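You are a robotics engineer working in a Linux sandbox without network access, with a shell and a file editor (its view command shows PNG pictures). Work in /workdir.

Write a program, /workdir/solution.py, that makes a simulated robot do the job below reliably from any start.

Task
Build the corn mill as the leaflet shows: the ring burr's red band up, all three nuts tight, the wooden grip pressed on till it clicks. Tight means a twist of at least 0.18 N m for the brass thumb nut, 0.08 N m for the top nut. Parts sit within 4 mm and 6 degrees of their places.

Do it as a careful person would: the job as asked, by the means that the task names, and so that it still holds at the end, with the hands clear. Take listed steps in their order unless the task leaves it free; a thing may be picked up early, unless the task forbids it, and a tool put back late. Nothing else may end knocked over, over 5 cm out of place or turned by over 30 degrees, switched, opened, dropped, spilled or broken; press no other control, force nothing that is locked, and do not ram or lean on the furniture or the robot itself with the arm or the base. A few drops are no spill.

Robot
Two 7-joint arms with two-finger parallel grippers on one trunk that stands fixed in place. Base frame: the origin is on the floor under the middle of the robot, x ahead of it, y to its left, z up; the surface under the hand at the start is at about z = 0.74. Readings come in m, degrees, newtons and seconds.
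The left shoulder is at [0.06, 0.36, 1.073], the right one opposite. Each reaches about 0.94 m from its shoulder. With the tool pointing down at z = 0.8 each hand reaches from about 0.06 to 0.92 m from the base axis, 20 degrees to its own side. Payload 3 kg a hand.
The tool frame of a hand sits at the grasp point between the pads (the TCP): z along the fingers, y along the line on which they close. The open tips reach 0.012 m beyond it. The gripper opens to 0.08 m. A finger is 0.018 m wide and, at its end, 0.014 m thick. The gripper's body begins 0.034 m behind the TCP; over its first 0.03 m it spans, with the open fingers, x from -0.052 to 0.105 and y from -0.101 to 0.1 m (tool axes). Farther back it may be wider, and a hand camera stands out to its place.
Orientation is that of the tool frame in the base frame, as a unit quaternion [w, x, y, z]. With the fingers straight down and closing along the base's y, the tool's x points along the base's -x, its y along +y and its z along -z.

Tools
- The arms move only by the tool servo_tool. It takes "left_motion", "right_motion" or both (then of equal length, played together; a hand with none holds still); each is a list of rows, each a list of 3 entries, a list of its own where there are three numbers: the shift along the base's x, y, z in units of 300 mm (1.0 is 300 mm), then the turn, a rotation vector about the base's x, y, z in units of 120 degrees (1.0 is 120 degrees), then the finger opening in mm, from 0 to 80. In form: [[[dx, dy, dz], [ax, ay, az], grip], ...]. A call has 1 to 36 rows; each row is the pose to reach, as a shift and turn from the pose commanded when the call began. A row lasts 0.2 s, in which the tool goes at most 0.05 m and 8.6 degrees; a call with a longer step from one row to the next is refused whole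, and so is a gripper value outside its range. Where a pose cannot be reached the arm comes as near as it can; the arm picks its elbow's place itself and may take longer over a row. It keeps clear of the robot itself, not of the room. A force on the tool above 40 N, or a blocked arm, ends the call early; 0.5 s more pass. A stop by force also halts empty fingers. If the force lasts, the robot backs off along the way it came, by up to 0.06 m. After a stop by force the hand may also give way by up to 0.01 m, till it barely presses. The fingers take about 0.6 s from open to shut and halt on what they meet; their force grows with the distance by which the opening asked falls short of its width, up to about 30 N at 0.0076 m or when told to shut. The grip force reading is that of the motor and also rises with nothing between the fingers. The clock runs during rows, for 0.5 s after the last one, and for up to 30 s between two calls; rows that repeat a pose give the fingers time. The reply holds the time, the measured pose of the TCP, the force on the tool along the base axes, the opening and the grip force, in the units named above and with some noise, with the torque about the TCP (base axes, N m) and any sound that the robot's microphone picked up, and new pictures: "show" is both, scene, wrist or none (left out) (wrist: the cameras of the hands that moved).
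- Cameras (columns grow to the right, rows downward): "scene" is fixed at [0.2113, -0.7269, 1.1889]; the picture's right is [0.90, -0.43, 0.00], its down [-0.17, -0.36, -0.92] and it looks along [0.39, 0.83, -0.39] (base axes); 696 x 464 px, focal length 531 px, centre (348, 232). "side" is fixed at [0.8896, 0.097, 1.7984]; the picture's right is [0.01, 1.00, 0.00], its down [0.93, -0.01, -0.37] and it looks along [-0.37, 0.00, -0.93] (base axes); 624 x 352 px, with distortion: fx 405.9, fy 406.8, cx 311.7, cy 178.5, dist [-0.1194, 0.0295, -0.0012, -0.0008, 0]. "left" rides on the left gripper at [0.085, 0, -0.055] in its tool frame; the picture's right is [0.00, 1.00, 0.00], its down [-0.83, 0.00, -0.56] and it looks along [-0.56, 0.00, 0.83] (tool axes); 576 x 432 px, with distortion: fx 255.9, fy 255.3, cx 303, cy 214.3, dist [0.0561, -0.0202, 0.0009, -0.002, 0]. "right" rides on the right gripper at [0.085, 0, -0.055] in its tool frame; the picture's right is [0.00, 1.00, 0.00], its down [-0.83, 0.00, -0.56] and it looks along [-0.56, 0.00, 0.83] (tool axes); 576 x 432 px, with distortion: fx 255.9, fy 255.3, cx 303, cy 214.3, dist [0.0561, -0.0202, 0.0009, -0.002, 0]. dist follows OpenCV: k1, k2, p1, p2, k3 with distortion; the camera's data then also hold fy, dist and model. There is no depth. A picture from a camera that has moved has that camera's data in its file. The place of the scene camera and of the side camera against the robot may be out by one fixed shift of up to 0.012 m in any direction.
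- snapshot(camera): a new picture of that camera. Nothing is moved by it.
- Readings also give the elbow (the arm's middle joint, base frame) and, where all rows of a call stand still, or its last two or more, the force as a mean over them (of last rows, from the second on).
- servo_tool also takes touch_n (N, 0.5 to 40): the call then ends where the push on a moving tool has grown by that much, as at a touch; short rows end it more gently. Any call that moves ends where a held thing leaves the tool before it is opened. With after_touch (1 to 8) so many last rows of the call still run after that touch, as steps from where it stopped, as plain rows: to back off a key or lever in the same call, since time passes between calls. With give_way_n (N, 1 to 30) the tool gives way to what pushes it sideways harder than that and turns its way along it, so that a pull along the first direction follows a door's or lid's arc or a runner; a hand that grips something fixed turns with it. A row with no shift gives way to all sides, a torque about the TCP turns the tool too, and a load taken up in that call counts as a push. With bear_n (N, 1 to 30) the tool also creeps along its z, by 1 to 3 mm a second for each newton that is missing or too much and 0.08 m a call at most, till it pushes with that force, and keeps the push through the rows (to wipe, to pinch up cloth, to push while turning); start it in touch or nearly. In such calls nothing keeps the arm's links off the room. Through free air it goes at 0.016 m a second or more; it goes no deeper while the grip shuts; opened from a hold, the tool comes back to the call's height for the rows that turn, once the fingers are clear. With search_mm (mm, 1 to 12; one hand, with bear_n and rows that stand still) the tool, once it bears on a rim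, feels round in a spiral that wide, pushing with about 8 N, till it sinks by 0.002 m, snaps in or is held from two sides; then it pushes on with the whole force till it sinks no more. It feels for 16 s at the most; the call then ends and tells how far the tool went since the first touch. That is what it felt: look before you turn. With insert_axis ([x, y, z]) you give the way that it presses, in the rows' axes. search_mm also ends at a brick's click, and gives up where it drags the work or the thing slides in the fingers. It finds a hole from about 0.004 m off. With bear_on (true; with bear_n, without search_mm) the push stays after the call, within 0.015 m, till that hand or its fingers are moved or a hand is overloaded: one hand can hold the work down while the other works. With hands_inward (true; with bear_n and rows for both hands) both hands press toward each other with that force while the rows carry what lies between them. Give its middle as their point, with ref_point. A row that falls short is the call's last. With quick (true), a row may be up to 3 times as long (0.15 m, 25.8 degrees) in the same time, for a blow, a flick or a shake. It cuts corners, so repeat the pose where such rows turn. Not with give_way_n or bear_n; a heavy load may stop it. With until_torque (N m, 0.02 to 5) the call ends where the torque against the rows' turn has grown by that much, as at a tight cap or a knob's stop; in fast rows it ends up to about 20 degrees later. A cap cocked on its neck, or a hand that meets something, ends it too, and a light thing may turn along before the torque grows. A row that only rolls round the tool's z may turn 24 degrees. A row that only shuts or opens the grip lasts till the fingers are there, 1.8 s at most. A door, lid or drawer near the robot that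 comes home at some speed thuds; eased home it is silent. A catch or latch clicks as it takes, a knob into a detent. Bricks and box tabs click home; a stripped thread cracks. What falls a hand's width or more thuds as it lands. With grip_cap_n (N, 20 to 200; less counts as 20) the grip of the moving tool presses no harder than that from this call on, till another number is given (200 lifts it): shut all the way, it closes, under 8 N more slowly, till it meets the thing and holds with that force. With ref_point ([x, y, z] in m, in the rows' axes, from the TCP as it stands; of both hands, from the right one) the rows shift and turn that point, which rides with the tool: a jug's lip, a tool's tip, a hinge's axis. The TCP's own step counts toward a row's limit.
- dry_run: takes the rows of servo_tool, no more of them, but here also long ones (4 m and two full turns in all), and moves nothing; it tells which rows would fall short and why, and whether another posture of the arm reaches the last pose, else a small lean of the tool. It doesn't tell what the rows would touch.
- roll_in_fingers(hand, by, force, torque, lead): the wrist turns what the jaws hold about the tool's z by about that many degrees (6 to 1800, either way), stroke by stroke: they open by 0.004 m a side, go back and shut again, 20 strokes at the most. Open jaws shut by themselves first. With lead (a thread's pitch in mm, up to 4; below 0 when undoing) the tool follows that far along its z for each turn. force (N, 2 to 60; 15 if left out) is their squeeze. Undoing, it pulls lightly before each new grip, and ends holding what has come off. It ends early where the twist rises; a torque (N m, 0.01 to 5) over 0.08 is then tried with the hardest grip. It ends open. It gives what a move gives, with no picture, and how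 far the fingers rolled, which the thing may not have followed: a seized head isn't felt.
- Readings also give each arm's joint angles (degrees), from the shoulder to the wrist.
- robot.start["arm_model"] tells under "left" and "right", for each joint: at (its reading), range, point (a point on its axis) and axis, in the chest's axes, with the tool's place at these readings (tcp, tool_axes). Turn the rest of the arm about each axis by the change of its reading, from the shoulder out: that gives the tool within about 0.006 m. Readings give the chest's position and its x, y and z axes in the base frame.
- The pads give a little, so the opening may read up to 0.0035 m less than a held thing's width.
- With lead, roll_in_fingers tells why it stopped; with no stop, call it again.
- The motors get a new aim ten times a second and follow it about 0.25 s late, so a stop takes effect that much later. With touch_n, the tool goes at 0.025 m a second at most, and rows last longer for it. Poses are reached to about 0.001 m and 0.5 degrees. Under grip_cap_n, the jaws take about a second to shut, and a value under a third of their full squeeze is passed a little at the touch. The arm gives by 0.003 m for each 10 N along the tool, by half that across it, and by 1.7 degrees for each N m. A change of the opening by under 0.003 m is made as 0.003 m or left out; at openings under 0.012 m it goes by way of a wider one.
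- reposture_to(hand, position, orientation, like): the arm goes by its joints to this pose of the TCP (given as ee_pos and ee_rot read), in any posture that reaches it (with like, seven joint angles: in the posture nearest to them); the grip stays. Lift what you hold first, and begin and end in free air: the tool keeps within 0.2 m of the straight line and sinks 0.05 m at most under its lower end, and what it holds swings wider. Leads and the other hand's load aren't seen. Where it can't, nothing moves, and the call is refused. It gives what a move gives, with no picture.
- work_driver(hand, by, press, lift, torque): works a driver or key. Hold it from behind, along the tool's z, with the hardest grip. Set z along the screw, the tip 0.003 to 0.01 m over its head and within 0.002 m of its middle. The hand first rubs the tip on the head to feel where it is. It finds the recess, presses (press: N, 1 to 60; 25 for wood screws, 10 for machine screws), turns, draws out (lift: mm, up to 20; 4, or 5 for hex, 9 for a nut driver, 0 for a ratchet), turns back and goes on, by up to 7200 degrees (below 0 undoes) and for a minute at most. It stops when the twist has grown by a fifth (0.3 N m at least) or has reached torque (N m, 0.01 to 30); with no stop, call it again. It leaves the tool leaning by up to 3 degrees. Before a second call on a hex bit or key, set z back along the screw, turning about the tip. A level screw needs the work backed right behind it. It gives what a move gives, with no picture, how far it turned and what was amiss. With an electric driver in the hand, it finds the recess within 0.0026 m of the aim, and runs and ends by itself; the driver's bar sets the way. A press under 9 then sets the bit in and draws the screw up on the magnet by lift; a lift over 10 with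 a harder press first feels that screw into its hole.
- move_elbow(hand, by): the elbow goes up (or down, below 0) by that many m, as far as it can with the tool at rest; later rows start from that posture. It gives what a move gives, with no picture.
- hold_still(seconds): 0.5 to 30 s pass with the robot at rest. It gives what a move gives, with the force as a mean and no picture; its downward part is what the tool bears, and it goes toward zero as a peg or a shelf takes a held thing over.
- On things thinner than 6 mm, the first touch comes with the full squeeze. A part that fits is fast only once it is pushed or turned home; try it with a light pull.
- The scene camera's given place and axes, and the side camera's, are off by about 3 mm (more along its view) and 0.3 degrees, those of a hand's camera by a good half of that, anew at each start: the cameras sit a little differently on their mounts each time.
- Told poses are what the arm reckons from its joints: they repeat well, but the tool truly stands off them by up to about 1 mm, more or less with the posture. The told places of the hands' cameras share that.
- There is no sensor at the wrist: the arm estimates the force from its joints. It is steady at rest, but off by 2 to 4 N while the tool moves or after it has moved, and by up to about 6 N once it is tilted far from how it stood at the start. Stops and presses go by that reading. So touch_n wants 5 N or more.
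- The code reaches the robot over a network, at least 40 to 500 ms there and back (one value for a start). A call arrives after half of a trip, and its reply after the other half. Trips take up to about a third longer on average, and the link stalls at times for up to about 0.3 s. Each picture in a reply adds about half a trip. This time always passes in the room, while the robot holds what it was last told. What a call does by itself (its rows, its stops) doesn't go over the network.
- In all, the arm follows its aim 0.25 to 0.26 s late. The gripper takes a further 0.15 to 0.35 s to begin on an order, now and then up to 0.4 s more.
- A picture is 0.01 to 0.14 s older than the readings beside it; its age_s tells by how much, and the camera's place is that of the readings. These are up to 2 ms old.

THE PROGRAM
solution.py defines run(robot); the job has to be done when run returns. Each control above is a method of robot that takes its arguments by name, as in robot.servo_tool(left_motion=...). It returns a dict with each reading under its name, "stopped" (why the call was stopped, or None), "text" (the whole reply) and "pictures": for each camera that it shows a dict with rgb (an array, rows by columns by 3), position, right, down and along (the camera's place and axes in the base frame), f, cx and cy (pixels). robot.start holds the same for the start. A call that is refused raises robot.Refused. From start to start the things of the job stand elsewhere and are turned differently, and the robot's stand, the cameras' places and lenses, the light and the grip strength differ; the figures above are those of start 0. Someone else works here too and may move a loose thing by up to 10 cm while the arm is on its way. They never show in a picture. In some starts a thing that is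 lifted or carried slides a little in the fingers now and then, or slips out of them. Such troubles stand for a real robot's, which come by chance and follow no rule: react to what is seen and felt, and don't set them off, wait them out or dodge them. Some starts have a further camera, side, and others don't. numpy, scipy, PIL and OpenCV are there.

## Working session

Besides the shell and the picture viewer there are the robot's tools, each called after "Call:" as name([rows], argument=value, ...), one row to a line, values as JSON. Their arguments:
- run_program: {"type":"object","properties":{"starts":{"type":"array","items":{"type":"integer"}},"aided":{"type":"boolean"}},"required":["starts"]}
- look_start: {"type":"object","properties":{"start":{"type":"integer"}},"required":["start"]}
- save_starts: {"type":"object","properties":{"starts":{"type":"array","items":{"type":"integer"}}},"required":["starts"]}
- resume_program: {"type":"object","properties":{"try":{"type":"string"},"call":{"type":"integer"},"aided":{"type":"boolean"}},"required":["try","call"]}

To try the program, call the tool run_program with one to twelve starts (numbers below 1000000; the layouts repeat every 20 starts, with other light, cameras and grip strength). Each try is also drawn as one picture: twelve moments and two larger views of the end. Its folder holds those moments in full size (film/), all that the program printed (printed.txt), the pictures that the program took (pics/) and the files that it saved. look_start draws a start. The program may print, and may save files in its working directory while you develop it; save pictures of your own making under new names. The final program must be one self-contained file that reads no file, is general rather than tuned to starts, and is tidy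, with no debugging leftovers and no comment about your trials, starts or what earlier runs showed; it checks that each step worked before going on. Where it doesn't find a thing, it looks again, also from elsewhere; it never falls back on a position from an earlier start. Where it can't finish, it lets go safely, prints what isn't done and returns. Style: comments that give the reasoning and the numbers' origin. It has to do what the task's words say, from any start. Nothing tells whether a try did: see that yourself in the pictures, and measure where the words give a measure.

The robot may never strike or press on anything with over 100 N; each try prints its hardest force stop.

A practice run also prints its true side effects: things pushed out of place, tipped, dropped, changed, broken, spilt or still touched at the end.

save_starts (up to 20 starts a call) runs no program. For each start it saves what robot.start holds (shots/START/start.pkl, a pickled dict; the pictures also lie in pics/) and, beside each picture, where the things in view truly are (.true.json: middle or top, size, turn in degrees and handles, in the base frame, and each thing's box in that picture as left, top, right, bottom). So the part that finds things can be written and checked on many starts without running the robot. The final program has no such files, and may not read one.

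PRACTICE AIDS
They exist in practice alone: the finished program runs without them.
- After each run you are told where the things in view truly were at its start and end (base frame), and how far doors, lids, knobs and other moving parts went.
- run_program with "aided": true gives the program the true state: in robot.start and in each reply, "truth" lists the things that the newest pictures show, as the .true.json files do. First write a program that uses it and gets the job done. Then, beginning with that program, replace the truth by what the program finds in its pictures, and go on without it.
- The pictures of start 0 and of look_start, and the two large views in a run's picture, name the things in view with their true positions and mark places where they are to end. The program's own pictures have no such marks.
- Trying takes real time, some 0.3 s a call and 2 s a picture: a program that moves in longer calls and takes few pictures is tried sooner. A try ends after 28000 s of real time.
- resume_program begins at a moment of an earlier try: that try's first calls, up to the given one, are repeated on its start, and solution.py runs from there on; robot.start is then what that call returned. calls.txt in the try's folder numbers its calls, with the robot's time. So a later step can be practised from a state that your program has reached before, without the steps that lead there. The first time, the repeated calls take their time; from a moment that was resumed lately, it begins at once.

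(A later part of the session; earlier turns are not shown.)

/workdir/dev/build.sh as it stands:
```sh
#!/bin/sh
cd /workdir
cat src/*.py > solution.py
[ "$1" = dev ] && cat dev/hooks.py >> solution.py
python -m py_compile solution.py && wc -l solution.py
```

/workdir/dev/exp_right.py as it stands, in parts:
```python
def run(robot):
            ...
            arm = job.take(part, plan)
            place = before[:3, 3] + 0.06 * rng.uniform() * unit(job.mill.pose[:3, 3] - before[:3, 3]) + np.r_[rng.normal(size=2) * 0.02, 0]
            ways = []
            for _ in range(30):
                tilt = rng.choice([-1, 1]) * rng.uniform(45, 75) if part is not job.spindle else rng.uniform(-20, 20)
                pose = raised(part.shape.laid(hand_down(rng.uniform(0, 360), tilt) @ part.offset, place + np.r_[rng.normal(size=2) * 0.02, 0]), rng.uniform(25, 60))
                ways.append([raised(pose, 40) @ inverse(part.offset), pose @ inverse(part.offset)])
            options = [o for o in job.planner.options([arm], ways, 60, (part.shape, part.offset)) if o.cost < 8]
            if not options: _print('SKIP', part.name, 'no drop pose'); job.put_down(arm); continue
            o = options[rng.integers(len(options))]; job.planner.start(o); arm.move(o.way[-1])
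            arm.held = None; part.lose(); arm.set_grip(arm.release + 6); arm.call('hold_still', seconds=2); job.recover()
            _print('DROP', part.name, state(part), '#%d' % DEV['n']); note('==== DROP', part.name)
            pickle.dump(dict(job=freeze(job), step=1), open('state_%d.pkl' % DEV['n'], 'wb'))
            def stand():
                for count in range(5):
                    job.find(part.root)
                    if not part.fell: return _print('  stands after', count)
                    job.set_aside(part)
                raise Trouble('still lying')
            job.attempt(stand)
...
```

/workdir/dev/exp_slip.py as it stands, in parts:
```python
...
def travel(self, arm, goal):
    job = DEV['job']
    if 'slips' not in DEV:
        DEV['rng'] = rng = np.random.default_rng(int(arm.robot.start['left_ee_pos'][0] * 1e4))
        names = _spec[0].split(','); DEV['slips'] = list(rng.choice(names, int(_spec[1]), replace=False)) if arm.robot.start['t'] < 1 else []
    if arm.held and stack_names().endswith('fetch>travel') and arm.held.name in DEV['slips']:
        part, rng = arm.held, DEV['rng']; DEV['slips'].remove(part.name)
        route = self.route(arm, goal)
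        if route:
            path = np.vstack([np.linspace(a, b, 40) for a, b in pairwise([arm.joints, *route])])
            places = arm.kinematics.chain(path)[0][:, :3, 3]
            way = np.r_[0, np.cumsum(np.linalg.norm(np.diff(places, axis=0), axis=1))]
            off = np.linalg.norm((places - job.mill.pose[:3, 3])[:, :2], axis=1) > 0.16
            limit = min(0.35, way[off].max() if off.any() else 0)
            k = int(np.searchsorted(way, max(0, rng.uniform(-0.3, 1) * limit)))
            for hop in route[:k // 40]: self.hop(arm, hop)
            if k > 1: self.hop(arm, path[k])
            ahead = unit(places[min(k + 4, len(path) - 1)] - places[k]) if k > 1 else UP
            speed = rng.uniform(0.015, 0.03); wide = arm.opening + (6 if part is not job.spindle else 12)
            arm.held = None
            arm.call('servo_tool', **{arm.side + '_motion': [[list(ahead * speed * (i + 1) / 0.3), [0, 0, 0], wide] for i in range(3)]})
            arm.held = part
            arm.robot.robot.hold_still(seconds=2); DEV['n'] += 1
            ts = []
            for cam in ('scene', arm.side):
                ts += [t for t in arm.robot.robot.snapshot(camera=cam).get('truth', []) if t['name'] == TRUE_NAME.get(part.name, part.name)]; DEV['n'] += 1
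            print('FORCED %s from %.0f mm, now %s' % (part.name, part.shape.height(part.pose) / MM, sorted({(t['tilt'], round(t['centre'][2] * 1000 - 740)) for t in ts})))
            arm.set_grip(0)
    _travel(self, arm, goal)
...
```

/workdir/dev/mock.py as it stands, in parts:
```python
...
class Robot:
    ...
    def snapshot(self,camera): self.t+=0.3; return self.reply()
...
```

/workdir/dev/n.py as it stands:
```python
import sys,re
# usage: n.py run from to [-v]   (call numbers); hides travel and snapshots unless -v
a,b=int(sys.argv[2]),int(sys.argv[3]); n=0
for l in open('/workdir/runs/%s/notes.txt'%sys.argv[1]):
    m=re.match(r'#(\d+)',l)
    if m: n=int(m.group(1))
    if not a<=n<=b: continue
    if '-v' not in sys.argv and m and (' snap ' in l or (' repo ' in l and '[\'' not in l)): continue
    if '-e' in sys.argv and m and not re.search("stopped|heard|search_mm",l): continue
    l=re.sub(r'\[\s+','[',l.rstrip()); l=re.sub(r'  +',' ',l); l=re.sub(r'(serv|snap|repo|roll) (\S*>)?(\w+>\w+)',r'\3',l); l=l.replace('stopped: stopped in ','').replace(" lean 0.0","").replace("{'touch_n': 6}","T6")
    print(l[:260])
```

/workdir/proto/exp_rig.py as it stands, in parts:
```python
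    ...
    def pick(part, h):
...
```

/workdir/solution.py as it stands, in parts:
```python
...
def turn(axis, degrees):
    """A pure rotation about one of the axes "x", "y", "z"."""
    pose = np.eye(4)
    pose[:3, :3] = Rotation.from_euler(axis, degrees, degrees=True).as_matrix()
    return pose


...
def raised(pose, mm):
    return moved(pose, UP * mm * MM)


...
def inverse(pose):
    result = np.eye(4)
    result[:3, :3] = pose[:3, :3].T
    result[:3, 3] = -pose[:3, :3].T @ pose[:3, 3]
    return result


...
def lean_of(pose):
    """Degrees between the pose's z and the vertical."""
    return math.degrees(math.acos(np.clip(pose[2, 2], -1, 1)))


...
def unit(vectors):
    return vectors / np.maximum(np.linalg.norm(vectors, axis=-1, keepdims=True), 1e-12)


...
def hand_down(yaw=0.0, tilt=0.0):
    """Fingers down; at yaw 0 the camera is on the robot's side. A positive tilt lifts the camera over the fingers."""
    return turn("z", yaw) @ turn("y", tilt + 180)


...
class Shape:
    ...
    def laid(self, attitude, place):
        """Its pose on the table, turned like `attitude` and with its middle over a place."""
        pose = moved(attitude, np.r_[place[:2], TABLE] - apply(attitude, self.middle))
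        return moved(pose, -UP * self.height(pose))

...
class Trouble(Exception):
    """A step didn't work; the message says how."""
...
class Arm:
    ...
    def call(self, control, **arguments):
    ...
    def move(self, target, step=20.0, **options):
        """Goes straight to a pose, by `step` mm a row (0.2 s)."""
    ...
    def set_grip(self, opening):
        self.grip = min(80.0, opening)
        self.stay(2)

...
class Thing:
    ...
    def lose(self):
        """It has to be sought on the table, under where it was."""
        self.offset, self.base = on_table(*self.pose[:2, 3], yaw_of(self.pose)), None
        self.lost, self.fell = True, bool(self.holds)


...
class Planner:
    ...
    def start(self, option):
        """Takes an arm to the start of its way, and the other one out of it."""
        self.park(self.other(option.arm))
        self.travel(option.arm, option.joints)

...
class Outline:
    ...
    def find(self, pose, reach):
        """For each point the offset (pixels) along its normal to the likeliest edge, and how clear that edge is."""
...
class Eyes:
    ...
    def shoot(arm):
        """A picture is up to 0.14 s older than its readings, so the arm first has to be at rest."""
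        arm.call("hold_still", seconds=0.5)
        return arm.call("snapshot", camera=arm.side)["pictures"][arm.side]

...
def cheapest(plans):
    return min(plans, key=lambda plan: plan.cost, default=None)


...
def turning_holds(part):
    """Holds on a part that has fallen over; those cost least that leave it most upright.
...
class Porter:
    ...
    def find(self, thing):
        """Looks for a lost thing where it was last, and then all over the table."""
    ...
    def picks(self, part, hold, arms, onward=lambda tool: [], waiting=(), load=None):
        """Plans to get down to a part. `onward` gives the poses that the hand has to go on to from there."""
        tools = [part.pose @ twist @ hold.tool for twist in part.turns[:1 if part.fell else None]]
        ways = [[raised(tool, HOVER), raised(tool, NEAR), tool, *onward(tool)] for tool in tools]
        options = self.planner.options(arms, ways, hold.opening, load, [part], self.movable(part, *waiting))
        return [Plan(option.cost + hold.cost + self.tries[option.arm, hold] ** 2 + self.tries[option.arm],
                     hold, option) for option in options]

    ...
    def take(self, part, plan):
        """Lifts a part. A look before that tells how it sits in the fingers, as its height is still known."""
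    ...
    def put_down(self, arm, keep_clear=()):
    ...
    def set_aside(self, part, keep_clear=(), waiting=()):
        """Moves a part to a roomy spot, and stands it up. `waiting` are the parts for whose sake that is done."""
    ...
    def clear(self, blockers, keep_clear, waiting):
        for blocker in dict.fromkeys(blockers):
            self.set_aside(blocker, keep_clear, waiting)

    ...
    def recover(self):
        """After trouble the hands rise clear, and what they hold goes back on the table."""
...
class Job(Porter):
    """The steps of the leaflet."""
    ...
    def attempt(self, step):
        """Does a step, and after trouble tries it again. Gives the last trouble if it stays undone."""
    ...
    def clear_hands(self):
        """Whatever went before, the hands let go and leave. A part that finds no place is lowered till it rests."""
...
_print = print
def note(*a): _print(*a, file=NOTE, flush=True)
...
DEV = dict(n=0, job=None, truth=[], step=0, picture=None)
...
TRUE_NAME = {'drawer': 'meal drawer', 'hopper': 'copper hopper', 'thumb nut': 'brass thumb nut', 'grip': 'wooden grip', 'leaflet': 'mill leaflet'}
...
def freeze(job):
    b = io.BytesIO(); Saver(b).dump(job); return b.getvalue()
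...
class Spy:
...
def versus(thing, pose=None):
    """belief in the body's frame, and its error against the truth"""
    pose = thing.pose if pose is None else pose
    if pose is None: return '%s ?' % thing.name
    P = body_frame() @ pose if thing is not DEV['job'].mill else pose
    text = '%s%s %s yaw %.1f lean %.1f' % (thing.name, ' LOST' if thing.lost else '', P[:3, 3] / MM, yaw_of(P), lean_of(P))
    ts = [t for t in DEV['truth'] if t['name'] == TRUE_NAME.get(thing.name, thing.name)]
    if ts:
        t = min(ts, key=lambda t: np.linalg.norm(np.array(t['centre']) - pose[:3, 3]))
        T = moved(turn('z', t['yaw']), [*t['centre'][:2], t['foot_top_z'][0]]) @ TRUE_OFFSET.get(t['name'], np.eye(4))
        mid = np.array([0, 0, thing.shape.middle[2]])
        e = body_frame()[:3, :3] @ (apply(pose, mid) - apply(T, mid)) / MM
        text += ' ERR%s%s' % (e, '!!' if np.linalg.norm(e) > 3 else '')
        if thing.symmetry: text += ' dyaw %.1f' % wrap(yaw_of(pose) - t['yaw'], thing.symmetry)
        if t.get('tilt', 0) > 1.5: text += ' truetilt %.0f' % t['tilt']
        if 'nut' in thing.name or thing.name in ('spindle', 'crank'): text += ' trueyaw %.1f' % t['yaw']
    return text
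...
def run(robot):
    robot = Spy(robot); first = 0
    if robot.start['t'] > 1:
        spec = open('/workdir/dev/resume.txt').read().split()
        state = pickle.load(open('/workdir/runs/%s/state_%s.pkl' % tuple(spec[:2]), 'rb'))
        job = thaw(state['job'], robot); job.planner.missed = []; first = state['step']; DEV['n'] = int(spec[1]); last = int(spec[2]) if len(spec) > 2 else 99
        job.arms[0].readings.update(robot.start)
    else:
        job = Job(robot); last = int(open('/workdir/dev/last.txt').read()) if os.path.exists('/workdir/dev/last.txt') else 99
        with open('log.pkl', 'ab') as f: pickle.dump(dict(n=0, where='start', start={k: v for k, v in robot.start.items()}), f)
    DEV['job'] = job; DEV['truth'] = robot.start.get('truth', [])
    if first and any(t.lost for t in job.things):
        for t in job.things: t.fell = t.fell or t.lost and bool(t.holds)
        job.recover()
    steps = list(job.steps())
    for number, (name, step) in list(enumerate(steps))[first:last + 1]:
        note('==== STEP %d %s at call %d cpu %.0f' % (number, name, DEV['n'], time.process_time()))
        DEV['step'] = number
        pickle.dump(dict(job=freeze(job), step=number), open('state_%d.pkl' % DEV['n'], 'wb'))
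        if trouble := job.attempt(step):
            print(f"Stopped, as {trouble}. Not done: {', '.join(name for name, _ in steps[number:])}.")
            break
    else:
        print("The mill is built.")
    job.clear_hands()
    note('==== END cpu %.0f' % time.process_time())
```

Call:
resume_program(try="043_start397", call=331)

```text
start 397: the program ran to its end; ended at 1292 s after 352 calls; force stops 0; side effects: none; picture: runs/044_start397/film.png
truly, at the start (base frame, m): mill body middle [0.525, 0.025, 0.82], turned -92.0 degrees; meal drawer middle [0.322, 0.108, 0.758], turned -107.0 degrees; spindle middle [0.447, 0.193, 0.818], turned -81.0 degrees; cone burr middle [0.46, 0.407, 0.754], turned -37.0 degrees; ring burr middle [0.63, 0.337, 0.754], turned -21.0 degrees; copper hopper middle [0.32, 0.348, 0.765], turned 69.0 degrees; bridge middle [0.479, -0.41, 0.746], turned 122.0 degrees; spacer middle [0.499, -0.156, 0.75], turned -58.0 degrees; crank middle [0.351, -0.424, 0.751], turned -16.0 degrees; brass thumb nut middle [0.234, -0.035, 0.747], turned 36.0 degrees; brass thumb nut middle [0.301, -0.057, 0.747], turned -109.0 degrees; top nut middle [0.386, -0.056, 0.75], turned 0.0 degrees; wooden grip middle [0.26, -0.181, 0.756], turned 93.0 degrees; mill leaflet middle [0.755, 0.032, 0.873], turned -89.0 degrees; peg block middle [0.447, 0.193, 0.75], turned -81.0 degrees
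truly, at the end (base frame, m): mill body middle [0.524, 0.025, 0.82], turned -92.0 degrees; meal drawer middle [0.522, 0.024, 0.772], turned -92.0 degrees; spindle middle [0.547, 0.024, 0.862], turned -163.0 degrees; cone burr middle [0.547, 0.024, 0.823], turned 142.0 degrees; ring burr middle [0.547, 0.024, 0.821], turned 128.0 degrees; copper hopper middle [0.546, 0.023, 0.852], turned -52.0 degrees; bridge middle [0.546, 0.024, 0.884], turned -92.0 degrees; spacer middle [0.547, 0.023, 0.9], turned -179.0 degrees; crank middle [0.546, -0.016, 0.919], turned -91.0 degrees; brass thumb nut middle [0.549, 0.088, 0.897], turned -124.0 degrees; brass thumb nut middle [0.544, -0.04, 0.897], turned 46.0 degrees; top nut middle [0.547, 0.023, 0.931], turned 34.0 degrees; wooden grip middle [0.545, -0.056, 0.932], turned 107.0 degrees
#681 The mill is built.
```

```bash
cd /workdir/dev; python n.py 044_start397 331 400 | cut -c1-200 | head -90
```

```text
#332 t832 surround>set_grip r p[732.9 -221.4 410.5] yaw 47 lean 0 F[0.5 0.8 1.5] w0.0
 confirm crank [444.8 -217.7 0.1] yaw 76.0 sup 0.81/248 (1.1s)
#339 t846 surround>advance r p[452.4 -186.9 47.4] yaw -14 lean 0 F[-1.2 1.2 1.9] w0.0 T6
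 confirm crank [444.7 -217.7 0.1] yaw 76.0 sup 0.74/298 (0.4s)
#342 t849 surround>advance r p[452.8 -186.6 24.0] yaw -14 lean 0 F[0.1 0.9 1.6] w0.0 T6
#343 t850 pinch>surround r p[453.1 -186.7 22.4] yaw -14 lean 0 F[-0.7 -1.0 13.4] w0.0
#344 t851 pinch>set_grip r p[453.1 -186.7 22.4] yaw -14 lean 0 F[-0.7 -1.0 13.4] w0.0
#345 t852 set_aside>slide r p[447.8 -177.7 22.5] yaw -14 lean 0 F[1.4 -0.2 12.0] w0.0 {'touch_n': 15}
#346 t853 slide>set_grip r p[447.8 -177.7 22.5] yaw -14 lean 0 F[1.0 -0.3 12.1] w0.0
#347 t854 set_aside>slide r p[447.2 -178.4 79.5] yaw -14 lean 0 F[1.4 0.6 1.9] w0.0
 confirm crank [439.6 -209.4 0.2] yaw 76.0 sup 0.82/245 (0.5s)
 PLAN crank right hold 1 cost 10.8
#350 t858 surround>set_grip r p[446.9 -178.6 79.6] yaw -14 lean 0 F[1.3 0.5 2.9] w29.0
 confirm crank [439.6 -209.9 0.2] yaw 76.0 sup 0.79/220 (0.6s)
#355 t868 surround>advance r p[447.5 -178.0 41.7] yaw -104 lean 0 F[1.1 0.5 2.2] w29.0 T6
 confirm crank [439.8 -209.5 0.2] yaw 76.0 sup 0.75/265 (0.2s)
#358 t871 surround>advance r p[447.5 -178.7 18.1] yaw -104 lean 0 F[0.0 1.5 2.8] w29.0 T6
#359 t872 pinch>surround r p[447.5 -178.6 13.6] yaw -104 lean 0 F[0.3 1.6 2.9] w29.0
#360 t874 pinch>set_grip r p[447.5 -178.6 13.5] yaw -104 lean 0 F[0.5 1.7 3.2] w15.3
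#363 t877 fetch>take r p[446.7 -179.3 73.3] yaw -104 lean 0 F[-0.1 0.3 0.4] w15.3
 measure_mill mill body [546.9 24.4 739.8] yaw -92.2 sup (0.8s)
 measure_load crank [0.4 -0.1 218.4] yaw 0.3 lean 0.3 sup 0.23/227 0.17/239 0.11/233 0.63/253 (0.4s)
 measure_pin spindle [-0.0 -0.0 50.0] yaw 0.0 lean 0.2 sup 0.00/0 (0.0s)
#368 t885 thread>aim r p[32.3 -24.7 231.4] yaw -180 lean 0 F[0.4 0.4 0.9] w15.3 T6
 measure_pin spindle [-0.0 -0.0 50.0] yaw 0.0 lean 0.2 sup 0.29/28 (0.5s)
#371 t889 stack>thread r p[30.8 0.4 210.2] yaw 180 lean 1 F[0.9 -0.8 1.2] w15.3 {'touch_n': 8}
#372 t890 stack>thread r p[32.1 0.6 210.5] yaw 180 lean 0 F[1.1 -0.3 0.7] w15.3
#373 t891 sink>advance r p[32.1 0.3 195.4] yaw 180 lean 0 F[-0.6 0.9 1.5] w15.3 T6
#374 t892 thread>turn_in_crank r p[32.1 0.3 195.2] yaw 180 lean 0 F[0.7 0.7 1.8] w15.3
#375 t894 sink>advance r p[31.3 0.1 183.3] yaw -180 lean 0 F[0.8 0.9 5.9] w15.3 T6
#376 t894 thread>turn_in_crank r p[31.3 0.1 183.3] yaw -180 lean 0 F[0.5 1.2 6.1] w15.3
#377 t896 stack>set_grip r p[31.5 0.2 182.0] yaw -180 lean 0 F[-1.1 1.6 1.7] w23.3
#378 t897 stack>retreat r p[31.7 0.4 230.3] yaw -180 lean 0 F[0.7 -0.1 3.3] w23.3
 measure_mill mill body [547.2 24.1 739.7] yaw -92.3 sup (0.9s)
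 measure_pin spindle [-0.0 -0.0 50.0] yaw 0.0 lean 0.2 sup 0.58/28 (0.0s)
 measure_rise crank [-0.7 -0.0 171.0] yaw 0.3 lean 3.8 sup 0.62/222 (0.0s)
==== STEP 15 put the top nut on at call 380 cpu 13
 PLAN top nut right hold 0 cost 0.2
#381 t903 surround>set_grip r p[31.5 0.2 230.1] yaw -180 lean 0 F[0.7 -0.6 3.1] w39.3
 confirm top nut [86.8 -158.3 0.3] yaw 152.3 sup 0.73/99 (0.5s)
#386 t910 surround>advance r p[87.1 -158.6 47.0] yaw 152 lean 0 F[0.8 0.0 2.6] w39.3 T6
 confirm top nut [86.9 -158.4 0.3] yaw 152.3 sup 0.74/117 (0.2s)
#389 t913 surround>advance r p[87.0 -158.6 22.8] yaw 152 lean 0 F[0.9 0.8 2.7] w39.3 T6
#390 t914 pinch>surround r p[87.0 -158.2 19.5] yaw 153 lean 0 F[0.4 1.6 2.2] w39.3
#391 t916 pinch>set_grip r p[87.0 -158.2 19.4] yaw 152 lean 0 F[0.4 1.5 2.2] w25.0
#394 t918 fetch>take r p[87.1 -158.0 79.8] yaw 153 lean 0 F[1.3 0.9 2.4] w25.1
 measure_mill mill body [546.6 23.8 740.1] yaw -92.1 sup (0.7s)
 measure_load top nut [-0.8 -0.1 217.9] yaw -165.7 lean 0.3 sup 0.10/115 0.11/116 0.12/121 0.62/105 (0.2s)
 measure_pin spindle [-0.0 -0.0 50.0] yaw 0.0 lean 0.3 sup 0.68/31 (0.0s)
#399 t926 stack>thread r p[-0.4 1.2 215.6] yaw -165 lean 0 F[0.6 0.8 3.7] w25.0 {'touch_n': 8}
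#400 t926 stack>thread r p[0.5 1.1 215.5] yaw -164 lean 0 F[-0.3 0.6 3.4] w25.0
```

```bash
cd /workdir/dev; cat > exp_flip.py <<'EOF'

def run(robot):
    robot = Spy(robot); job = Job(robot); DEV['job'] = job; DEV['truth'] = robot.start.get('truth', [])
    with open('log.pkl', 'ab') as f: pickle.dump(dict(n=0, where='start', start={k: v for k, v in robot.start.items()}), f)
    job.attempt(job.find_all)
    rng = np.random.default_rng(int(robot.start['left_ee_pos'][0] * 1e4))
    def state(part, near):
        ts = []
        for cam in ('scene', 'left', 'right'):
            ts += [t for t in robot.robot.snapshot(camera=cam)['truth'] if t['name'] == TRUE_NAME.get(part.name, part.name)]; DEV['n'] += 1
            if len(ts) > (part.name == 'thumb nut'): break
        ts.sort(key=lambda t: np.linalg.norm(np.array(t['centre']) - near))
        return [(t['tilt'], [round(z * 1000 - 740) for z in t['foot_top_z']], round(np.linalg.norm((np.array(t['centre']) - near)[:2]) * 1000)) for t in ts[:1]]
    names = open('/workdir/dev/flips.txt').read().strip().split(';')
    parts = [next(t for t in (job.things if k % 2 else job.things[::-1]) if t.name == rng.choice(n.split(','), 1)[0]) if ',' not in n else
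             (lambda name: next(t for t in job.things if t.name == name))(rng.choice(n.split(','))) for k, n in enumerate(names)]
    for part in parts:
        try:
            job.tries.clear(); job.find(part.root)
            part.fell = True
            holds = [h for h in turning_holds(part) if lean_of(h.tool @ turn('x', 180)) > 35]
            plans = [p for h in holds for p in job.picks(part, replace(h, cost=0), job.arms) if not p.pick.blockers]
            plan = cheapest(plans)
            if plan is None: _print('SKIP', part.name); part.fell = False; continue
            before = part.pose
            arm = job.take(part, plan)
            place = before[:3, 3] + 0.04 * rng.uniform() * unit(job.mill.pose[:3, 3] - before[:3, 3])
            ways = []; least = rng.choice([80, 95, 110])
            for _ in range(150):
                pose = raised(part.shape.laid(hand_down(rng.uniform(0, 360), rng.choice([-1, 1]) * rng.uniform(40, 78)) @ part.offset, place + np.r_[rng.normal(size=2) * 0.02, 0]), rng.uniform(22, 45))
                if least < lean_of(pose) < least + 22: ways.append([raised(pose, 40) @ inverse(part.offset), pose @ inverse(part.offset)])
            options = [o for o in job.planner.options([arm], ways, 60, (part.shape, part.offset)) if o.cost < 10] if ways else []
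            if not options: _print('SKIP', part.name, 'no drop pose'); job.put_down(arm); continue
            o = options[rng.integers(len(options))]; job.planner.start(o); arm.move(o.way[-1])
            lean = lean_of(part.pose)
            arm.held = None; part.lose(); arm.set_grip(arm.release + 6); arm.call('hold_still', seconds=2); job.recover()
            _print('DROP', part.name, 'at %.0f' % lean, state(part, part.pose[:3, 3]), '#%d' % DEV['n']); note('==== DROP', part.name)
            pickle.dump(dict(job=freeze(job), step=1), open('state_%d.pkl' % DEV['n'], 'wb'))
            seen = []
            def stand():
                for count in range(6):
                    job.find(part.root)
                    seen.append('%.0f/%s' % (lean_of(part.pose), [s[0] for s in state(part, part.pose[:3, 3])]))
                    if not part.fell: return
                    job.set_aside(part)
                raise Trouble('still lying')
            job.attempt(stand)
            _print('  END', part.name, seen, '#%d' % DEV['n'])
            if part.lost: part.fell = False
        except Trouble as e:
            _print('trouble', part.name, e)
            job.attempt(job.recover)
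    job.clear_hands()
EOF
echo "thumb nut;thumb nut;top nut;spacer,cone burr,ring burr" > flips.txt
./build.sh dev; cat exp_flip.py >> ../solution.py; python -m py_compile ../solution.py
```

```text
2522 solution.py
```

Call:
run_program(starts=[360,361,362,363,364,365], aided=true)

```text
start 360: the program ran to its end; ended at 235 s after 101 calls; force stops 0; side effects: none; picture: runs/045_start360/film.png
truly, at the start (base frame, m): mill body middle [0.555, 0.115, 0.82], turned 174.0 degrees; meal drawer middle [0.473, 0.332, 0.758], turned -72.0 degrees; spindle middle [0.64, 0.309, 0.818], turned -86.0 degrees; cone burr middle [0.687, 0.221, 0.754], turned -90.0 degrees; ring burr middle [0.667, 0.418, 0.754], turned -93.0 degrees; copper hopper middle [0.506, 0.472, 0.765], turned 157.0 degrees; bridge middle [0.735, -0.196, 0.746], turned 172.0 degrees; spacer middle [0.716, -0.02, 0.75], turned 178.0 degrees; crank middle [0.677, -0.281, 0.751], turned -18.0 degrees; brass thumb nut middle [0.64, -0.114, 0.747], turned -38.0 degrees; brass thumb nut middle [0.403, 0.014, 0.747], turned -115.0 degrees; top nut middle [0.533, -0.339, 0.75], turned 128.0 degrees; wooden grip middle [0.514, -0.11, 0.756], turned -75.0 degrees; peg block middle [0.64, 0.309, 0.75], turned -86.0 degrees; mill leaflet middle [0.875, 0.091, 0.873], turned -89.0 degrees
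truly, at the end (base frame, m): mill body middle [0.555, 0.115, 0.82], turned 174.0 degrees; meal drawer middle [0.473, 0.332, 0.758], turned -72.0 degrees; spindle middle [0.64, 0.309, 0.818], turned -86.0 degrees; cone burr middle [0.687, 0.221, 0.754], turned -90.0 degrees; ring burr middle [0.667, 0.418, 0.754], turned -93.0 degrees; copper hopper middle [0.506, 0.472, 0.765], turned 157.0 degrees; bridge middle [0.735, -0.196, 0.746], turned 172.0 degrees; spacer middle [0.716, -0.02, 0.75], turned 178.0 degrees; crank middle [0.677, -0.281, 0.751], turned -18.0 degrees; brass thumb nut middle [0.62, -0.08, 0.747], turned -17.0 degrees; brass thumb nut middle [0.403, 0.014, 0.747], turned -115.0 degrees; top nut middle [0.595, -0.318, 0.75], turned -54.0 degrees; wooden grip middle [0.514, -0.11, 0.756], turned -75.0 degrees
SKIP thumb nut no drop pose
trouble thumb nut there is no room beside the thumb nut
DROP top nut at 83 [(0, [0, 20], 70)] #71
  END top nut ['0/[0]'] #93
trouble spacer there is no room beside the spacer

start 361: the program ran to its end; ended at 170 s after 71 calls; force stops 0; side effects: none; picture: runs/045_start361/film.png
truly, at the start (base frame, m): mill body middle [0.458, 0.007, 0.82], turned -91.0 degrees; meal drawer middle [0.293, 0.251, 0.758], turned 83.0 degrees; spindle middle [0.486, 0.219, 0.818], turned -90.0 degrees; cone burr middle [0.424, 0.468, 0.754], turned 38.0 degrees; ring burr middle [0.581, 0.278, 0.754], turned 139.0 degrees; copper hopper middle [0.293, 0.437, 0.765], turned 152.0 degrees; bridge middle [0.529, -0.229, 0.746], turned 9.0 degrees; spacer middle [0.53, 0.142, 0.75], turned -107.0 degrees; crank middle [0.296, 0.033, 0.751], turned 138.0 degrees; brass thumb nut middle [0.315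, -0.11, 0.747], turned -178.0 degrees; brass thumb nut middle [0.309, 0.127, 0.747], turned 132.0 degrees; top nut middle [0.609, -0.16, 0.75], turned 163.0 degrees; wooden grip middle [0.404, -0.208, 0.756], turned -22.0 degrees; peg block middle [0.486, 0.219, 0.75], turned -90.0 degrees; mill leaflet middle [0.764, 0.002, 0.873], turned -85.0 degrees
truly, at the end (base frame, m): mill body middle [0.458, 0.007, 0.82], turned -91.0 degrees; meal drawer middle [0.293, 0.251, 0.758], turned 83.0 degrees; spindle middle [0.486, 0.219, 0.818], turned -90.0 degrees; cone burr middle [0.424, 0.468, 0.754], turned 38.0 degrees; ring burr middle [0.581, 0.278, 0.754], turned 139.0 degrees; copper hopper middle [0.293, 0.437, 0.765], turned 152.0 degrees; bridge middle [0.529, -0.229, 0.746], turned 9.0 degrees; spacer middle [0.53, 0.142, 0.75], turned -107.0 degrees; crank middle [0.296, 0.033, 0.751], turned 138.0 degrees; brass thumb nut middle [0.52, -0.36, 0.747], turned 58.0 degrees; brass thumb nut middle [0.309, 0.127, 0.747], turned 132.0 degrees; top nut middle [0.6, -0.14, 0.75], turned -155.0 degrees; wooden grip middle [0.404, -0.208, 0.756], turned -22.0 degrees
trouble thumb nut no free way for the left arm
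trouble thumb nut there is no room beside the thumb nut
SKIP top nut no drop pose
SKIP spacer

start 362: the program ran to its end; ended at 510 s after 244 calls; force stops 0; side effects: none; picture: runs/045_start362/film.png
truly, at the start (base frame, m): mill body middle [0.406, -0.009, 0.82], turned -91.0 degrees; meal drawer middle [0.339, 0.179, 0.758], turned -71.0 degrees; spindle middle [0.496, 0.136, 0.818], turned -97.0 degrees; cone burr middle [0.504, 0.263, 0.754], turned 67.0 degrees; ring burr middle [0.56, 0.339, 0.754], turned -98.0 degrees; copper hopper middle [0.379, 0.322, 0.765], turned 179.0 degrees; bridge middle [0.57, -0.27, 0.746], turned -148.0 degrees; spacer middle [0.231, -0.155, 0.75], turned -178.0 degrees; crank middle [0.392, -0.173, 0.751], turned -179.0 degrees; brass thumb nut middle [0.454, -0.264, 0.747], turned 28.0 degrees; brass thumb nut middle [0.242, -0.05, 0.747], turned -37.0 degrees; top nut middle [0.283, -0.285, 0.75], turned 64.0 degrees; wooden grip middle [0.385, -0.237, 0.756], turned 137.0 degrees; peg block middle [0.496, 0.136, 0.75], turned -97.0 degrees; mill leaflet middle [0.715, 0.036, 0.873], turned -108.0 degrees
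truly, at the end (base frame, m): mill body middle [0.406, -0.009, 0.82], turned -91.0 degrees; meal drawer middle [0.339, 0.179, 0.758], turned -71.0 degrees; spindle middle [0.496, 0.136, 0.818], turned -97.0 degrees; cone burr middle [0.504, 0.263, 0.754], turned 67.0 degrees; ring burr middle [0.56, 0.4, 0.754], turned -95.0 degrees; copper hopper middle [0.379, 0.322, 0.765], turned 179.0 degrees; bridge middle [0.57, -0.27, 0.746], turned -148.0 degrees; spacer middle [0.231, -0.155, 0.75], turned -178.0 degrees; crank middle [0.392, -0.173, 0.751], turned -179.0 degrees; brass thumb nut middle [0.521, -0.2, 0.747], turned -126.0 degrees; brass thumb nut middle [0.583, 0.252, 0.747], turned 41.0 degrees; top nut middle [0.273, -0.243, 0.75], turned -171.0 degrees; wooden grip middle [0.385, -0.237, 0.756], turned 137.0 degrees
SKIP thumb nut no drop pose
DROP thumb nut at 86 [(180, [0, 15], 42)] #60
#96 Trouble: the thumb nut isn't where it was.
  END thumb nut ['178/[180]', '178/[180]', '0/[0]'] #175
DROP top nut at 96 [(0, [0, 20], 25)] #196
  END top nut ['0/[0]'] #220
SKIP ring burr no drop pose

start 363: the program ran to its end; ended at 218 s after 102 calls; force stops 0; side effects: none; picture: runs/045_start363/film.png
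truly, at the start (base frame, m): mill body middle [0.552, -0.12, 0.82], turned 84.0 degrees; meal drawer middle [0.448, 0.108, 0.758], turned -67.0 degrees; spindle middle [0.667, 0.102, 0.818], turned -72.0 degrees; cone burr middle [0.708, 0.009, 0.754], turned -158.0 degrees; ring burr middle [0.655, 0.249, 0.754], turned 133.0 degrees; copper hopper middle [0.483, 0.283, 0.765], turned 157.0 degrees; bridge middle [0.783, -0.329, 0.746], turned -168.0 degrees; spacer middle [0.684, -0.087, 0.75], turned -171.0 degrees; crank middle [0.63, -0.458, 0.751], turned 119.0 degrees; brass thumb nut middle [0.377, -0.086, 0.747], turned 60.0 degrees; brass thumb nut middle [0.407, -0.256, 0.747], turned -71.0 degrees; top nut middle [0.325, -0.025, 0.75], turned 67.0 degrees; wooden grip middle [0.394, -0.404, 0.756], turned 1.0 degrees; peg block middle [0.667, 0.102, 0.75], turned -72.0 degrees
truly, at the end (base frame, m): mill body middle [0.552, -0.12, 0.82], turned 84.0 degrees; meal drawer middle [0.448, 0.108, 0.758], turned -67.0 degrees; spindle middle [0.667, 0.102, 0.818], turned -72.0 degrees; cone burr middle [0.708, 0.009, 0.754], turned -158.0 degrees; ring burr middle [0.655, 0.249, 0.754], turned 133.0 degrees; copper hopper middle [0.483, 0.283, 0.765], turned 157.0 degrees; bridge middle [0.783, -0.329, 0.746], turned -168.0 degrees; spacer middle [0.684, -0.087, 0.75], turned -171.0 degrees; crank middle [0.63, -0.458, 0.751], turned 119.0 degrees; brass thumb nut middle [0.52, -0.32, 0.747], turned 44.0 degrees; brass thumb nut middle [0.366, -0.338, 0.747], turned -81.0 degrees; top nut middle [0.342, -0.042, 0.75], turned 42.0 degrees; wooden grip middle [0.394, -0.404, 0.756], turned 1.0 degrees
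SKIP thumb nut no drop pose
trouble thumb nut the thumb nut isn't where it was
DROP top nut at 88 [(0, [0, 20], 20)] #70
  END top nut ['0/[0]'] #99
SKIP spacer

start 364: the program ran to its end; ended at 631 s after 312 calls; force stops 0; side effects: none; picture: runs/045_start364/film.png
truly, at the start (base frame, m): mill body middle [0.458, 0.06, 0.82], turned -95.0 degrees; meal drawer middle [0.343, 0.338, 0.758], turned 85.0 degrees; spindle middle [0.539, 0.212, 0.818], turned -85.0 degrees; cone burr middle [0.454, 0.342, 0.754], turned 160.0 degrees; ring burr middle [0.591, 0.431, 0.754], turned -126.0 degrees; copper hopper middle [0.376, 0.498, 0.765], turned 122.0 degrees; bridge middle [0.677, -0.204, 0.746], turned -71.0 degrees; spacer middle [0.567, -0.157, 0.75], turned -114.0 degrees; crank middle [0.449, -0.181, 0.751], turned 88.0 degrees; brass thumb nut middle [0.278, 0.017, 0.747], turned -8.0 degrees; brass thumb nut middle [0.275, 0.114, 0.747], turned -51.0 degrees; top nut middle [0.293, -0.182, 0.75], turned -19.0 degrees; wooden grip middle [0.575, -0.096, 0.756], turned -176.0 degrees; mill leaflet middle [0.745, 0.149, 0.873], turned -84.0 degrees; peg block middle [0.539, 0.212, 0.75], turned -85.0 degrees
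truly, at the end (base frame, m): mill body middle [0.458, 0.06, 0.82], turned -95.0 degrees; meal drawer middle [0.343, 0.338, 0.758], turned 85.0 degrees; spindle middle [0.539, 0.212, 0.818], turned -85.0 degrees; cone burr middle [0.454, 0.342, 0.754], turned 160.0 degrees; ring burr middle [0.56, 0.46, 0.754], turned 19.0 degrees; copper hopper middle [0.376, 0.498, 0.765], turned 122.0 degrees; bridge middle [0.677, -0.204, 0.746], turned -71.0 degrees; spacer middle [0.567, -0.157, 0.75], turned -114.0 degrees; crank middle [0.449, -0.181, 0.751], turned 88.0 degrees; brass thumb nut middle [0.28, 0.018, 0.747], turned -7.0 degrees; brass thumb nut middle [0.56, -0.279, 0.747], turned -122.0 degrees; top nut middle [0.338, -0.119, 0.75], turned -10.0 degrees; wooden grip middle [0.575, -0.096, 0.756], turned -176.0 degrees; roller middle [0.518, -0.74, 0.763], turned 0.0 degrees
SKIP thumb nut no drop pose
trouble thumb nut the thumb nut slipped out of the fingers
DROP top nut at 80 [(180, [0, 20], 23)] #75
  END top nut ['178/[180]', '90/[90]', '0/[0]'] #197
DROP ring burr at 82 [(180, [0, 28], 75)] #218
  END ring burr ['180/[180]', '90/[90]', '0/[0]'] #305

start 365: the program ran to its end; ended at 340 s after 157 calls; force stops 0; side effects: none; picture: runs/045_start365/film.png
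truly, at the start (base frame, m): mill body middle [0.412, 0.09, 0.82], turned -84.0 degrees; meal drawer middle [0.299, 0.245, 0.758], turned -92.0 degrees; spindle middle [0.472, 0.273, 0.818], turned -56.0 degrees; cone burr middle [0.56, 0.242, 0.754], turned -155.0 degrees; ring burr middle [0.418, 0.446, 0.754], turned -138.0 degrees; copper hopper middle [0.29, 0.432, 0.765], turned 96.0 degrees; bridge middle [0.568, 0.035, 0.746], turned -111.0 degrees; spacer middle [0.593, 0.177, 0.75], turned 83.0 degrees; crank middle [0.464, -0.076, 0.751], turned 97.0 degrees; brass thumb nut middle [0.264, 0.008, 0.747], turned -56.0 degrees; brass thumb nut middle [0.238, -0.083, 0.747], turned 141.0 degrees; top nut middle [0.365, -0.283, 0.75], turned -53.0 degrees; wooden grip middle [0.402, -0.193, 0.756], turned -77.0 degrees; peg block middle [0.472, 0.273, 0.75], turned -56.0 degrees; mill leaflet middle [0.736, 0.063, 0.873], turned -89.0 degrees
truly, at the end (base frame, m): mill body middle [0.412, 0.09, 0.82], turned -84.0 degrees; meal drawer middle [0.299, 0.245, 0.758], turned -92.0 degrees; spindle middle [0.472, 0.273, 0.818], turned -56.0 degrees; cone burr middle [0.56, 0.242, 0.754], turned -155.0 degrees; ring burr middle [0.418, 0.446, 0.754], turned -138.0 degrees; copper hopper middle [0.29, 0.432, 0.765], turned 96.0 degrees; bridge middle [0.568, 0.035, 0.746], turned -111.0 degrees; spacer middle [0.593, 0.177, 0.75], turned 83.0 degrees; crank middle [0.464, -0.076, 0.751], turned 97.0 degrees; brass thumb nut middle [0.38, -0.08, 0.747], turned 143.0 degrees; brass thumb nut middle [0.522, -0.238, 0.747], turned -53.0 degrees; top nut middle [0.42, -0.32, 0.75], turned -47.0 degrees; wooden grip middle [0.402, -0.193, 0.756], turned -77.0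 degrees; roller middle [0.518, -0.74, 0.763], turned 0.0 degrees
DROP thumb nut at 85 [(90, [-4, 30], 31)] #37
  END thumb nut ['89/[90]', '0/[0]'] #111
SKIP thumb nut no drop pose
SKIP top nut no drop pose
SKIP cone burr
```

```bash
cd /workdir/dev; python n.py 045_start360 16 50 | cut -c1-170 | head -32; echo ....; python n.py 045_start362 56 180 | cut -c1-190 | grep -v "confirm [^t]" | head -70
```

```text
 search mill body [553.1 94.4 740.0] yaw 173.8 ERR[-0.2 -1.9 0.0] dyaw -0.2
 search drawer [134.8 -214.6 0.0] yaw 114.7 ERR[-0.6 -0.7 0.0] dyaw 0.5
 search peg block [-64.3 -224.4 0.0] yaw -169.5 ERR[-1.1 -1.7 0.0] dyaw 0.3
 search hopper [87.0 -371.4 0.0] yaw -173.8 ERR[-0.6 -1.2 0.0]
 search bridge [-211.1 269.7 0.0] yaw -2.3 ERR[1.2 0.6 0.0] dyaw -0.5
 search crank [-124.4 352.8 0.0] yaw 168.4 ERR[2.1 0.7 0.0] dyaw 0.2 trueyaw -18.0
 search thumb nut [139.4 95.3 0.0] yaw -173.8 ERR[-1.2 -0.9 0.0] trueyaw -115.0
 search thumb nut [-108.1 198.7 0.0] yaw -173.8 ERR[0.8 0.9 0.0] trueyaw -38.0
 search grip [15.6 205.2 0.0] yaw -173.8 ERR[-1.1 -2.3 0.0]
 search ring burr [-79.9 -337.0 0.0] yaw -173.8 ERR[-1.6 -3.0 0.0]!!
 search cone burr [-120.2 -141.8 0.0] yaw -173.8 ERR[-0.7 -1.5 0.0]
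 search spacer [-173.1 96.7 0.0] yaw -173.8 ERR[1.2 0.5 0.0]
 search top nut [-25.9 434.6 0.0] yaw -173.8 ERR[1.0 1.5 0.0] trueyaw 128.0
 search took 13s
 PLAN thumb nut right hold 5 cost 0.1
#17 t47 surround>set_grip r p[-108.3 304.7 385.1] yaw -174 lean 15 F[0.2 0.5 -1.4] w39.0
 confirm thumb nut [-109.2 198.4 0.0] yaw 174.3 ERR[-0.3 0.6 0.0] trueyaw -38.0 sup 0.80/86 (0.3s)
 confirm grip [17.4 207.7 0.0] yaw -173.8 ERR[0.7 0.3 0.0] sup 0.62/130 (0.0s)
 confirm spacer [-174.4 96.1 0.0] yaw -173.8 ERR[-0.1 -0.0 0.0] sup 0.76/111 (0.0s)
#22 t55 surround>advance r p[-109.1 198.5 45.0] yaw 144 lean 40 F[1.5 2.9 -2.1] w39.0 T6
 confirm thumb nut [-109.2 198.3 0.0] yaw 166.0 ERR[-0.3 0.5 0.0] trueyaw -38.0 sup 0.68/106 (0.2s)
 confirm grip [17.5 207.5 0.0] yaw -173.8 ERR[0.7 0.0 0.0] sup 0.62/167 (0.1s)
 confirm spacer [-174.6 96.2 0.0] yaw -173.8 ERR[-0.2 0.0 0.0] sup 0.74/68 (0.0s)
#25 t58 surround>advance r p[-108.9 198.3 20.6] yaw 136 lean 40 F[-0.5 2.1 -3.2] w39.0 T6
#26 t59 pinch>surround r p[-109.4 198.4 17.0] yaw 136 lean 40 F[-0.0 1.9 -2.0] w39.0
#27 t60 pinch>set_grip r p[-109.5 198.2 17.1] yaw 136 lean 40 F[0.5 1.9 -2.9] w24.7
#30 t63 serv take r p[-109.3 198.2 77.4] yaw 136 lean 40 F[-1.0 1.2 -4.7] w24.7
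 measure_load thumb nut [-84.8 166.1 60.1] yaw -173.8 lean 0.4 ERR[-0.4 -0.2 0.1] trueyaw -17.0 sup 0.36/114 0.31/115 0.28/113 0.70/115 (0.5s)
 confirm grip [17.2 208.0 0.0] yaw -173.8 ERR[0.4 0.5 0.0] sup 0.67/140 (0.1s)
 confirm spacer [-174.3 96.4 0.0] yaw -173.8 ERR[0.1 0.2 0.0] sup 0.79/93 (0.0s)
#34 t72 sink>advance r p[-86.4 165.4 16.9] yaw 156 lean 40 F[1.0 2.7 1.3] w24.7 T6
#35 t73 let_go>set_grip r p[-85.3 166.0 15.9] yaw 156 lean 40 F[0.4 2.3 -2.3] w32.5
....
#56 t111 serv r p[29.2 -172.5 57.6] yaw -11 lean 47 F[1.3 -0.5 -0.6] w24.9
#57 t112 serv set_grip r p[29.3 -172.5 57.5] yaw -11 lean 47 F[1.1 -0.6 -0.7] w38.9
#58 t115 hold {'seconds': 2}
#59 t122 serv recover r p[28.9 -173.2 229.4] yaw -11 lean 47 F[1.7 -0.2 -2.2] w38.9 {'touch_n': 15}
==== DROP thumb nut
#62 t126 view>set_grip r p[-8.7 -124.8 321.2] yaw -44 lean 10 F[-0.8 -1.2 -1.2] w79.8
#63 t129 view>advance r p[-8.9 -124.9 260.9] yaw -44 lean 10 F[-0.4 -1.5 1.2] w79.8 T6
 search thumb nut LOST [46.1 -175.8 0.0] yaw -100.6 ERR[41.3 -8.0 0.0]!! truetilt 180 trueyaw -134.0
 search took 0s
#70 t143 view>set_grip l p[-2.7 -174.5 182.3] yaw 46 lean 10 F[0.2 0.2 1.1] w80.1
#71 t146 view>advance l p[-2.7 -174.5 122.0] yaw 46 lean 10 F[-0.3 0.6 1.2] w80.1 T6
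#78 t159 view>set_grip r p[11.9 -167.9 182.1] yaw -178 lean 10 F[0.4 0.3 -0.3] w79.8
#79 t162 view>advance r p[12.3 -167.7 121.8] yaw -178 lean 10 F[0.2 -0.7 0.0] w79.8 T6
#83 t168 view>set_grip r p[1.5 -120.7 172.3] yaw -89 lean 10 F[0.7 -0.3 0.3] w79.8
#84 t172 view>advance r p[2.2 -120.9 111.7] yaw -88 lean 10 F[0.2 -0.3 0.9] w79.8 T6
 examine [260.8 -7.4 747.4] thumb nut [5.5 -168.4 15.2] yaw -106.1 lean 177.8 ERR[0.9 -0.4 0.5] truetilt 180 trueyaw -134.0 fell True ['0.64/217', '0.63/218', '0.64/221', '0.60/220', '0.42/2
 PLAN thumb nut left hold 5 cost 25.0
#88 t180 surround>set_grip l p[-705.3 -148.2 410.0] yaw 136 lean 0 F[0.9 -0.8 0.7] w38.9
 search thumb nut LOST [5.5 -168.4 15.2] yaw -106.1 lean 177.8 ERR[0.9 -0.4 0.5] truetilt 180 trueyaw -134.0
 search took 0s
 confirm thumb nut LOST [5.5 -168.4 15.2] yaw -106.1 lean 177.8 ERR[0.9 -0.4 0.5] truetilt 180 trueyaw -134.0 sup 0.39/125 0.41/123 (0.5s)
PRINT Trouble: the thumb nut isn't where it was.
#97 t202 serv recover l p[5.9 -168.1 230.7] yaw -15 lean 50 F[-0.4 1.0 -1.8] w38.9 {'touch_n': 15}
#99 t206 view>set_grip l p[19.3 -154.8 330.7] yaw 47 lean 30 F[0.1 -0.5 -1.2] w79.5
#100 t209 view>advance l p[19.2 -155.0 270.8] yaw 47 lean 30 F[-1.2 -0.4 0.6] w79.5 T6
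 search thumb nut LOST [5.5 -168.4 15.2] yaw -106.1 lean 177.8 ERR[0.9 -0.4 0.5] truetilt 180 trueyaw -134.0
 search took 0s
#107 t224 view>set_grip r p[11.9 -170.1 181.8] yaw 136 lean 10 F[-0.6 1.0 -0.7] w79.8
#108 t227 view>advance r p[12.7 -169.3 122.2] yaw 136 lean 10 F[1.1 -0.6 0.4] w79.8 T6
#115 t240 view>set_grip l p[3.9 -116.4 172.0] yaw -88 lean 10 F[-0.4 -0.9 0.4] w79.5
#116 t242 view>advance l p[4.2 -116.5 112.6] yaw -88 lean 10 F[0.6 0.4 -0.5] w79.5 T6
#120 t249 view>set_grip l p[-3.5 -164.8 181.7] yaw 2 lean 10 F[0.9 -0.9 -0.1] w79.5
#121 t252 view>advance l p[-2.9 -164.3 122.3] yaw 2 lean 10 F[-0.5 -0.6 1.2] w79.5 T6
 examine [264.9 -9.9 747.4] thumb nut [4.5 -167.5 15.2] yaw -2.3 lean 177.9 ERR[-0.5 0.6 0.4] truetilt 180 trueyaw -134.0 fell True ['0.66/225', '0.64/232', '0.66/225', '0.66/227', '0.55/217
 PLAN thumb nut right hold 5 cost 25.3
#125 t262 surround>set_grip r p[694.5 -110.0 409.7] yaw 47 lean 0 F[-0.1 -0.2 1.7] w38.4
 confirm thumb nut [5.5 -168.4 15.2] yaw 6.1 lean 177.9 ERR[0.5 -0.4 0.4] truetilt 180 trueyaw -134.0 sup 0.47/118 0.45/119 (0.4s)
#134 t279 surround>advance r p[4.8 -168.5 44.4] yaw -148 lean 50 F[1.6 0.3 -0.3] w38.4 T6
 confirm thumb nut [4.6 -167.9 15.2] yaw -5.8 lean 177.9 ERR[-0.3 0.2 0.4] truetilt 180 trueyaw -134.0 sup 0.45/146 0.44/146 (0.4s)
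#137 t282 surround>advance r p[4.2 -167.4 20.0] yaw -160 lean 50 F[2.2 -0.1 -0.8] w38.4 T6
#138 t283 pinch>surround r p[4.9 -167.4 16.5] yaw -160 lean 50 F[2.2 0.1 -0.8] w38.4
#139 t284 pinch>set_grip r p[4.9 -167.4 16.5] yaw -160 lean 50 F[1.4 -0.1 -0.8] w24.6
#142 t288 set_aside>take r p[5.0 -167.6 76.8] yaw -160 lean 50 F[1.5 0.2 -2.9] w24.6
 measure_load thumb nut [-257.8 158.5 79.7] yaw 166.0 lean 98.2 ERR[0.3 -0.5 9.3]!! truetilt 98 trueyaw 63.0 sup 0.14/159 0.15/159 0.13/161 0.65/161 (0.5s)
#147 t300 sink>advance r p[-256.7 156.8 19.0] yaw 62 lean 33 F[0.0 -1.4 -1.4] w24.4 T6
#148 t301 let_go>set_grip r p[-257.0 156.5 18.9] yaw 61 lean 33 F[0.7 -0.5 0.5] w32.5
#149 t302 set_aside>put_down r p[-257.4 156.3 79.1] yaw 61 lean 33 F[1.1 -1.5 -1.6] w32.5
#155 t315 view>set_grip l p[-201.6 107.2 321.3] yaw 136 lean 10 F[-0.0 0.7 0.6] w79.5
#156 t318 view>advance l p[-201.6 107.0 260.8] yaw 137 lean 10 F[0.5 -0.3 0.9] w79.5 T6
 search thumb nut LOST [-256.1 157.9 0.0] yaw 165.1 ERR[8.8 11.0 0.0]!! trueyaw 41.0
 search took 0s
#161 t328 view>set_grip l p[-268.9 157.1 181.9] yaw -88 lean 10 F[1.4 0.4 0.6] w79.5
#162 t331 view>advance l p[-269.3 157.0 122.1] yaw -89 lean 10 F[1.0 0.0 1.6] w79.5 T6
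#166 t336 view>set_grip l p[-316.0 147.0 172.0] yaw 1 lean 10 F[0.8 0.5 -0.4] w79.5
#167 t339 view>advance l p[-316.2 146.7 111.7] yaw 1 lean 10 F[0.4 -0.4 0.1] w79.5 T6
#171 t346 view>set_grip l p[-262.1 142.6 182.3] yaw 137 lean 10 F[-0.6 -1.0 0.7] w79.5
#172 t350 view>advance l p[-262.1 142.3 122.1] yaw 137 lean 10 F[0.8 -1.1 1.0] w79.5 T6
 examine [584.5 255.6 747.4] thumb nut [-266.3 147.2 0.0] yaw 88.7 ERR[-1.4 0.2 0.0] trueyaw 41.0 fell False ['0.71/224', '0.72/226', '0.61/223', '0.64/225', '0.28/206', '0.29/224', '0.32/34
 PLAN top nut right hold 5 cost 0.1
#176 t372 surround>set_grip r p[694.5 -109.8 409.9] yaw 47 lean 0 F[1.5 -1.1 -1.1] w39.5
 confirm top nut [280.4 -138.5 0.0] yaw 98.2 ERR[0.3 -0.2 0.0] trueyaw 64.0 sup 0.53/86 0.52/86 (0.5s)
```

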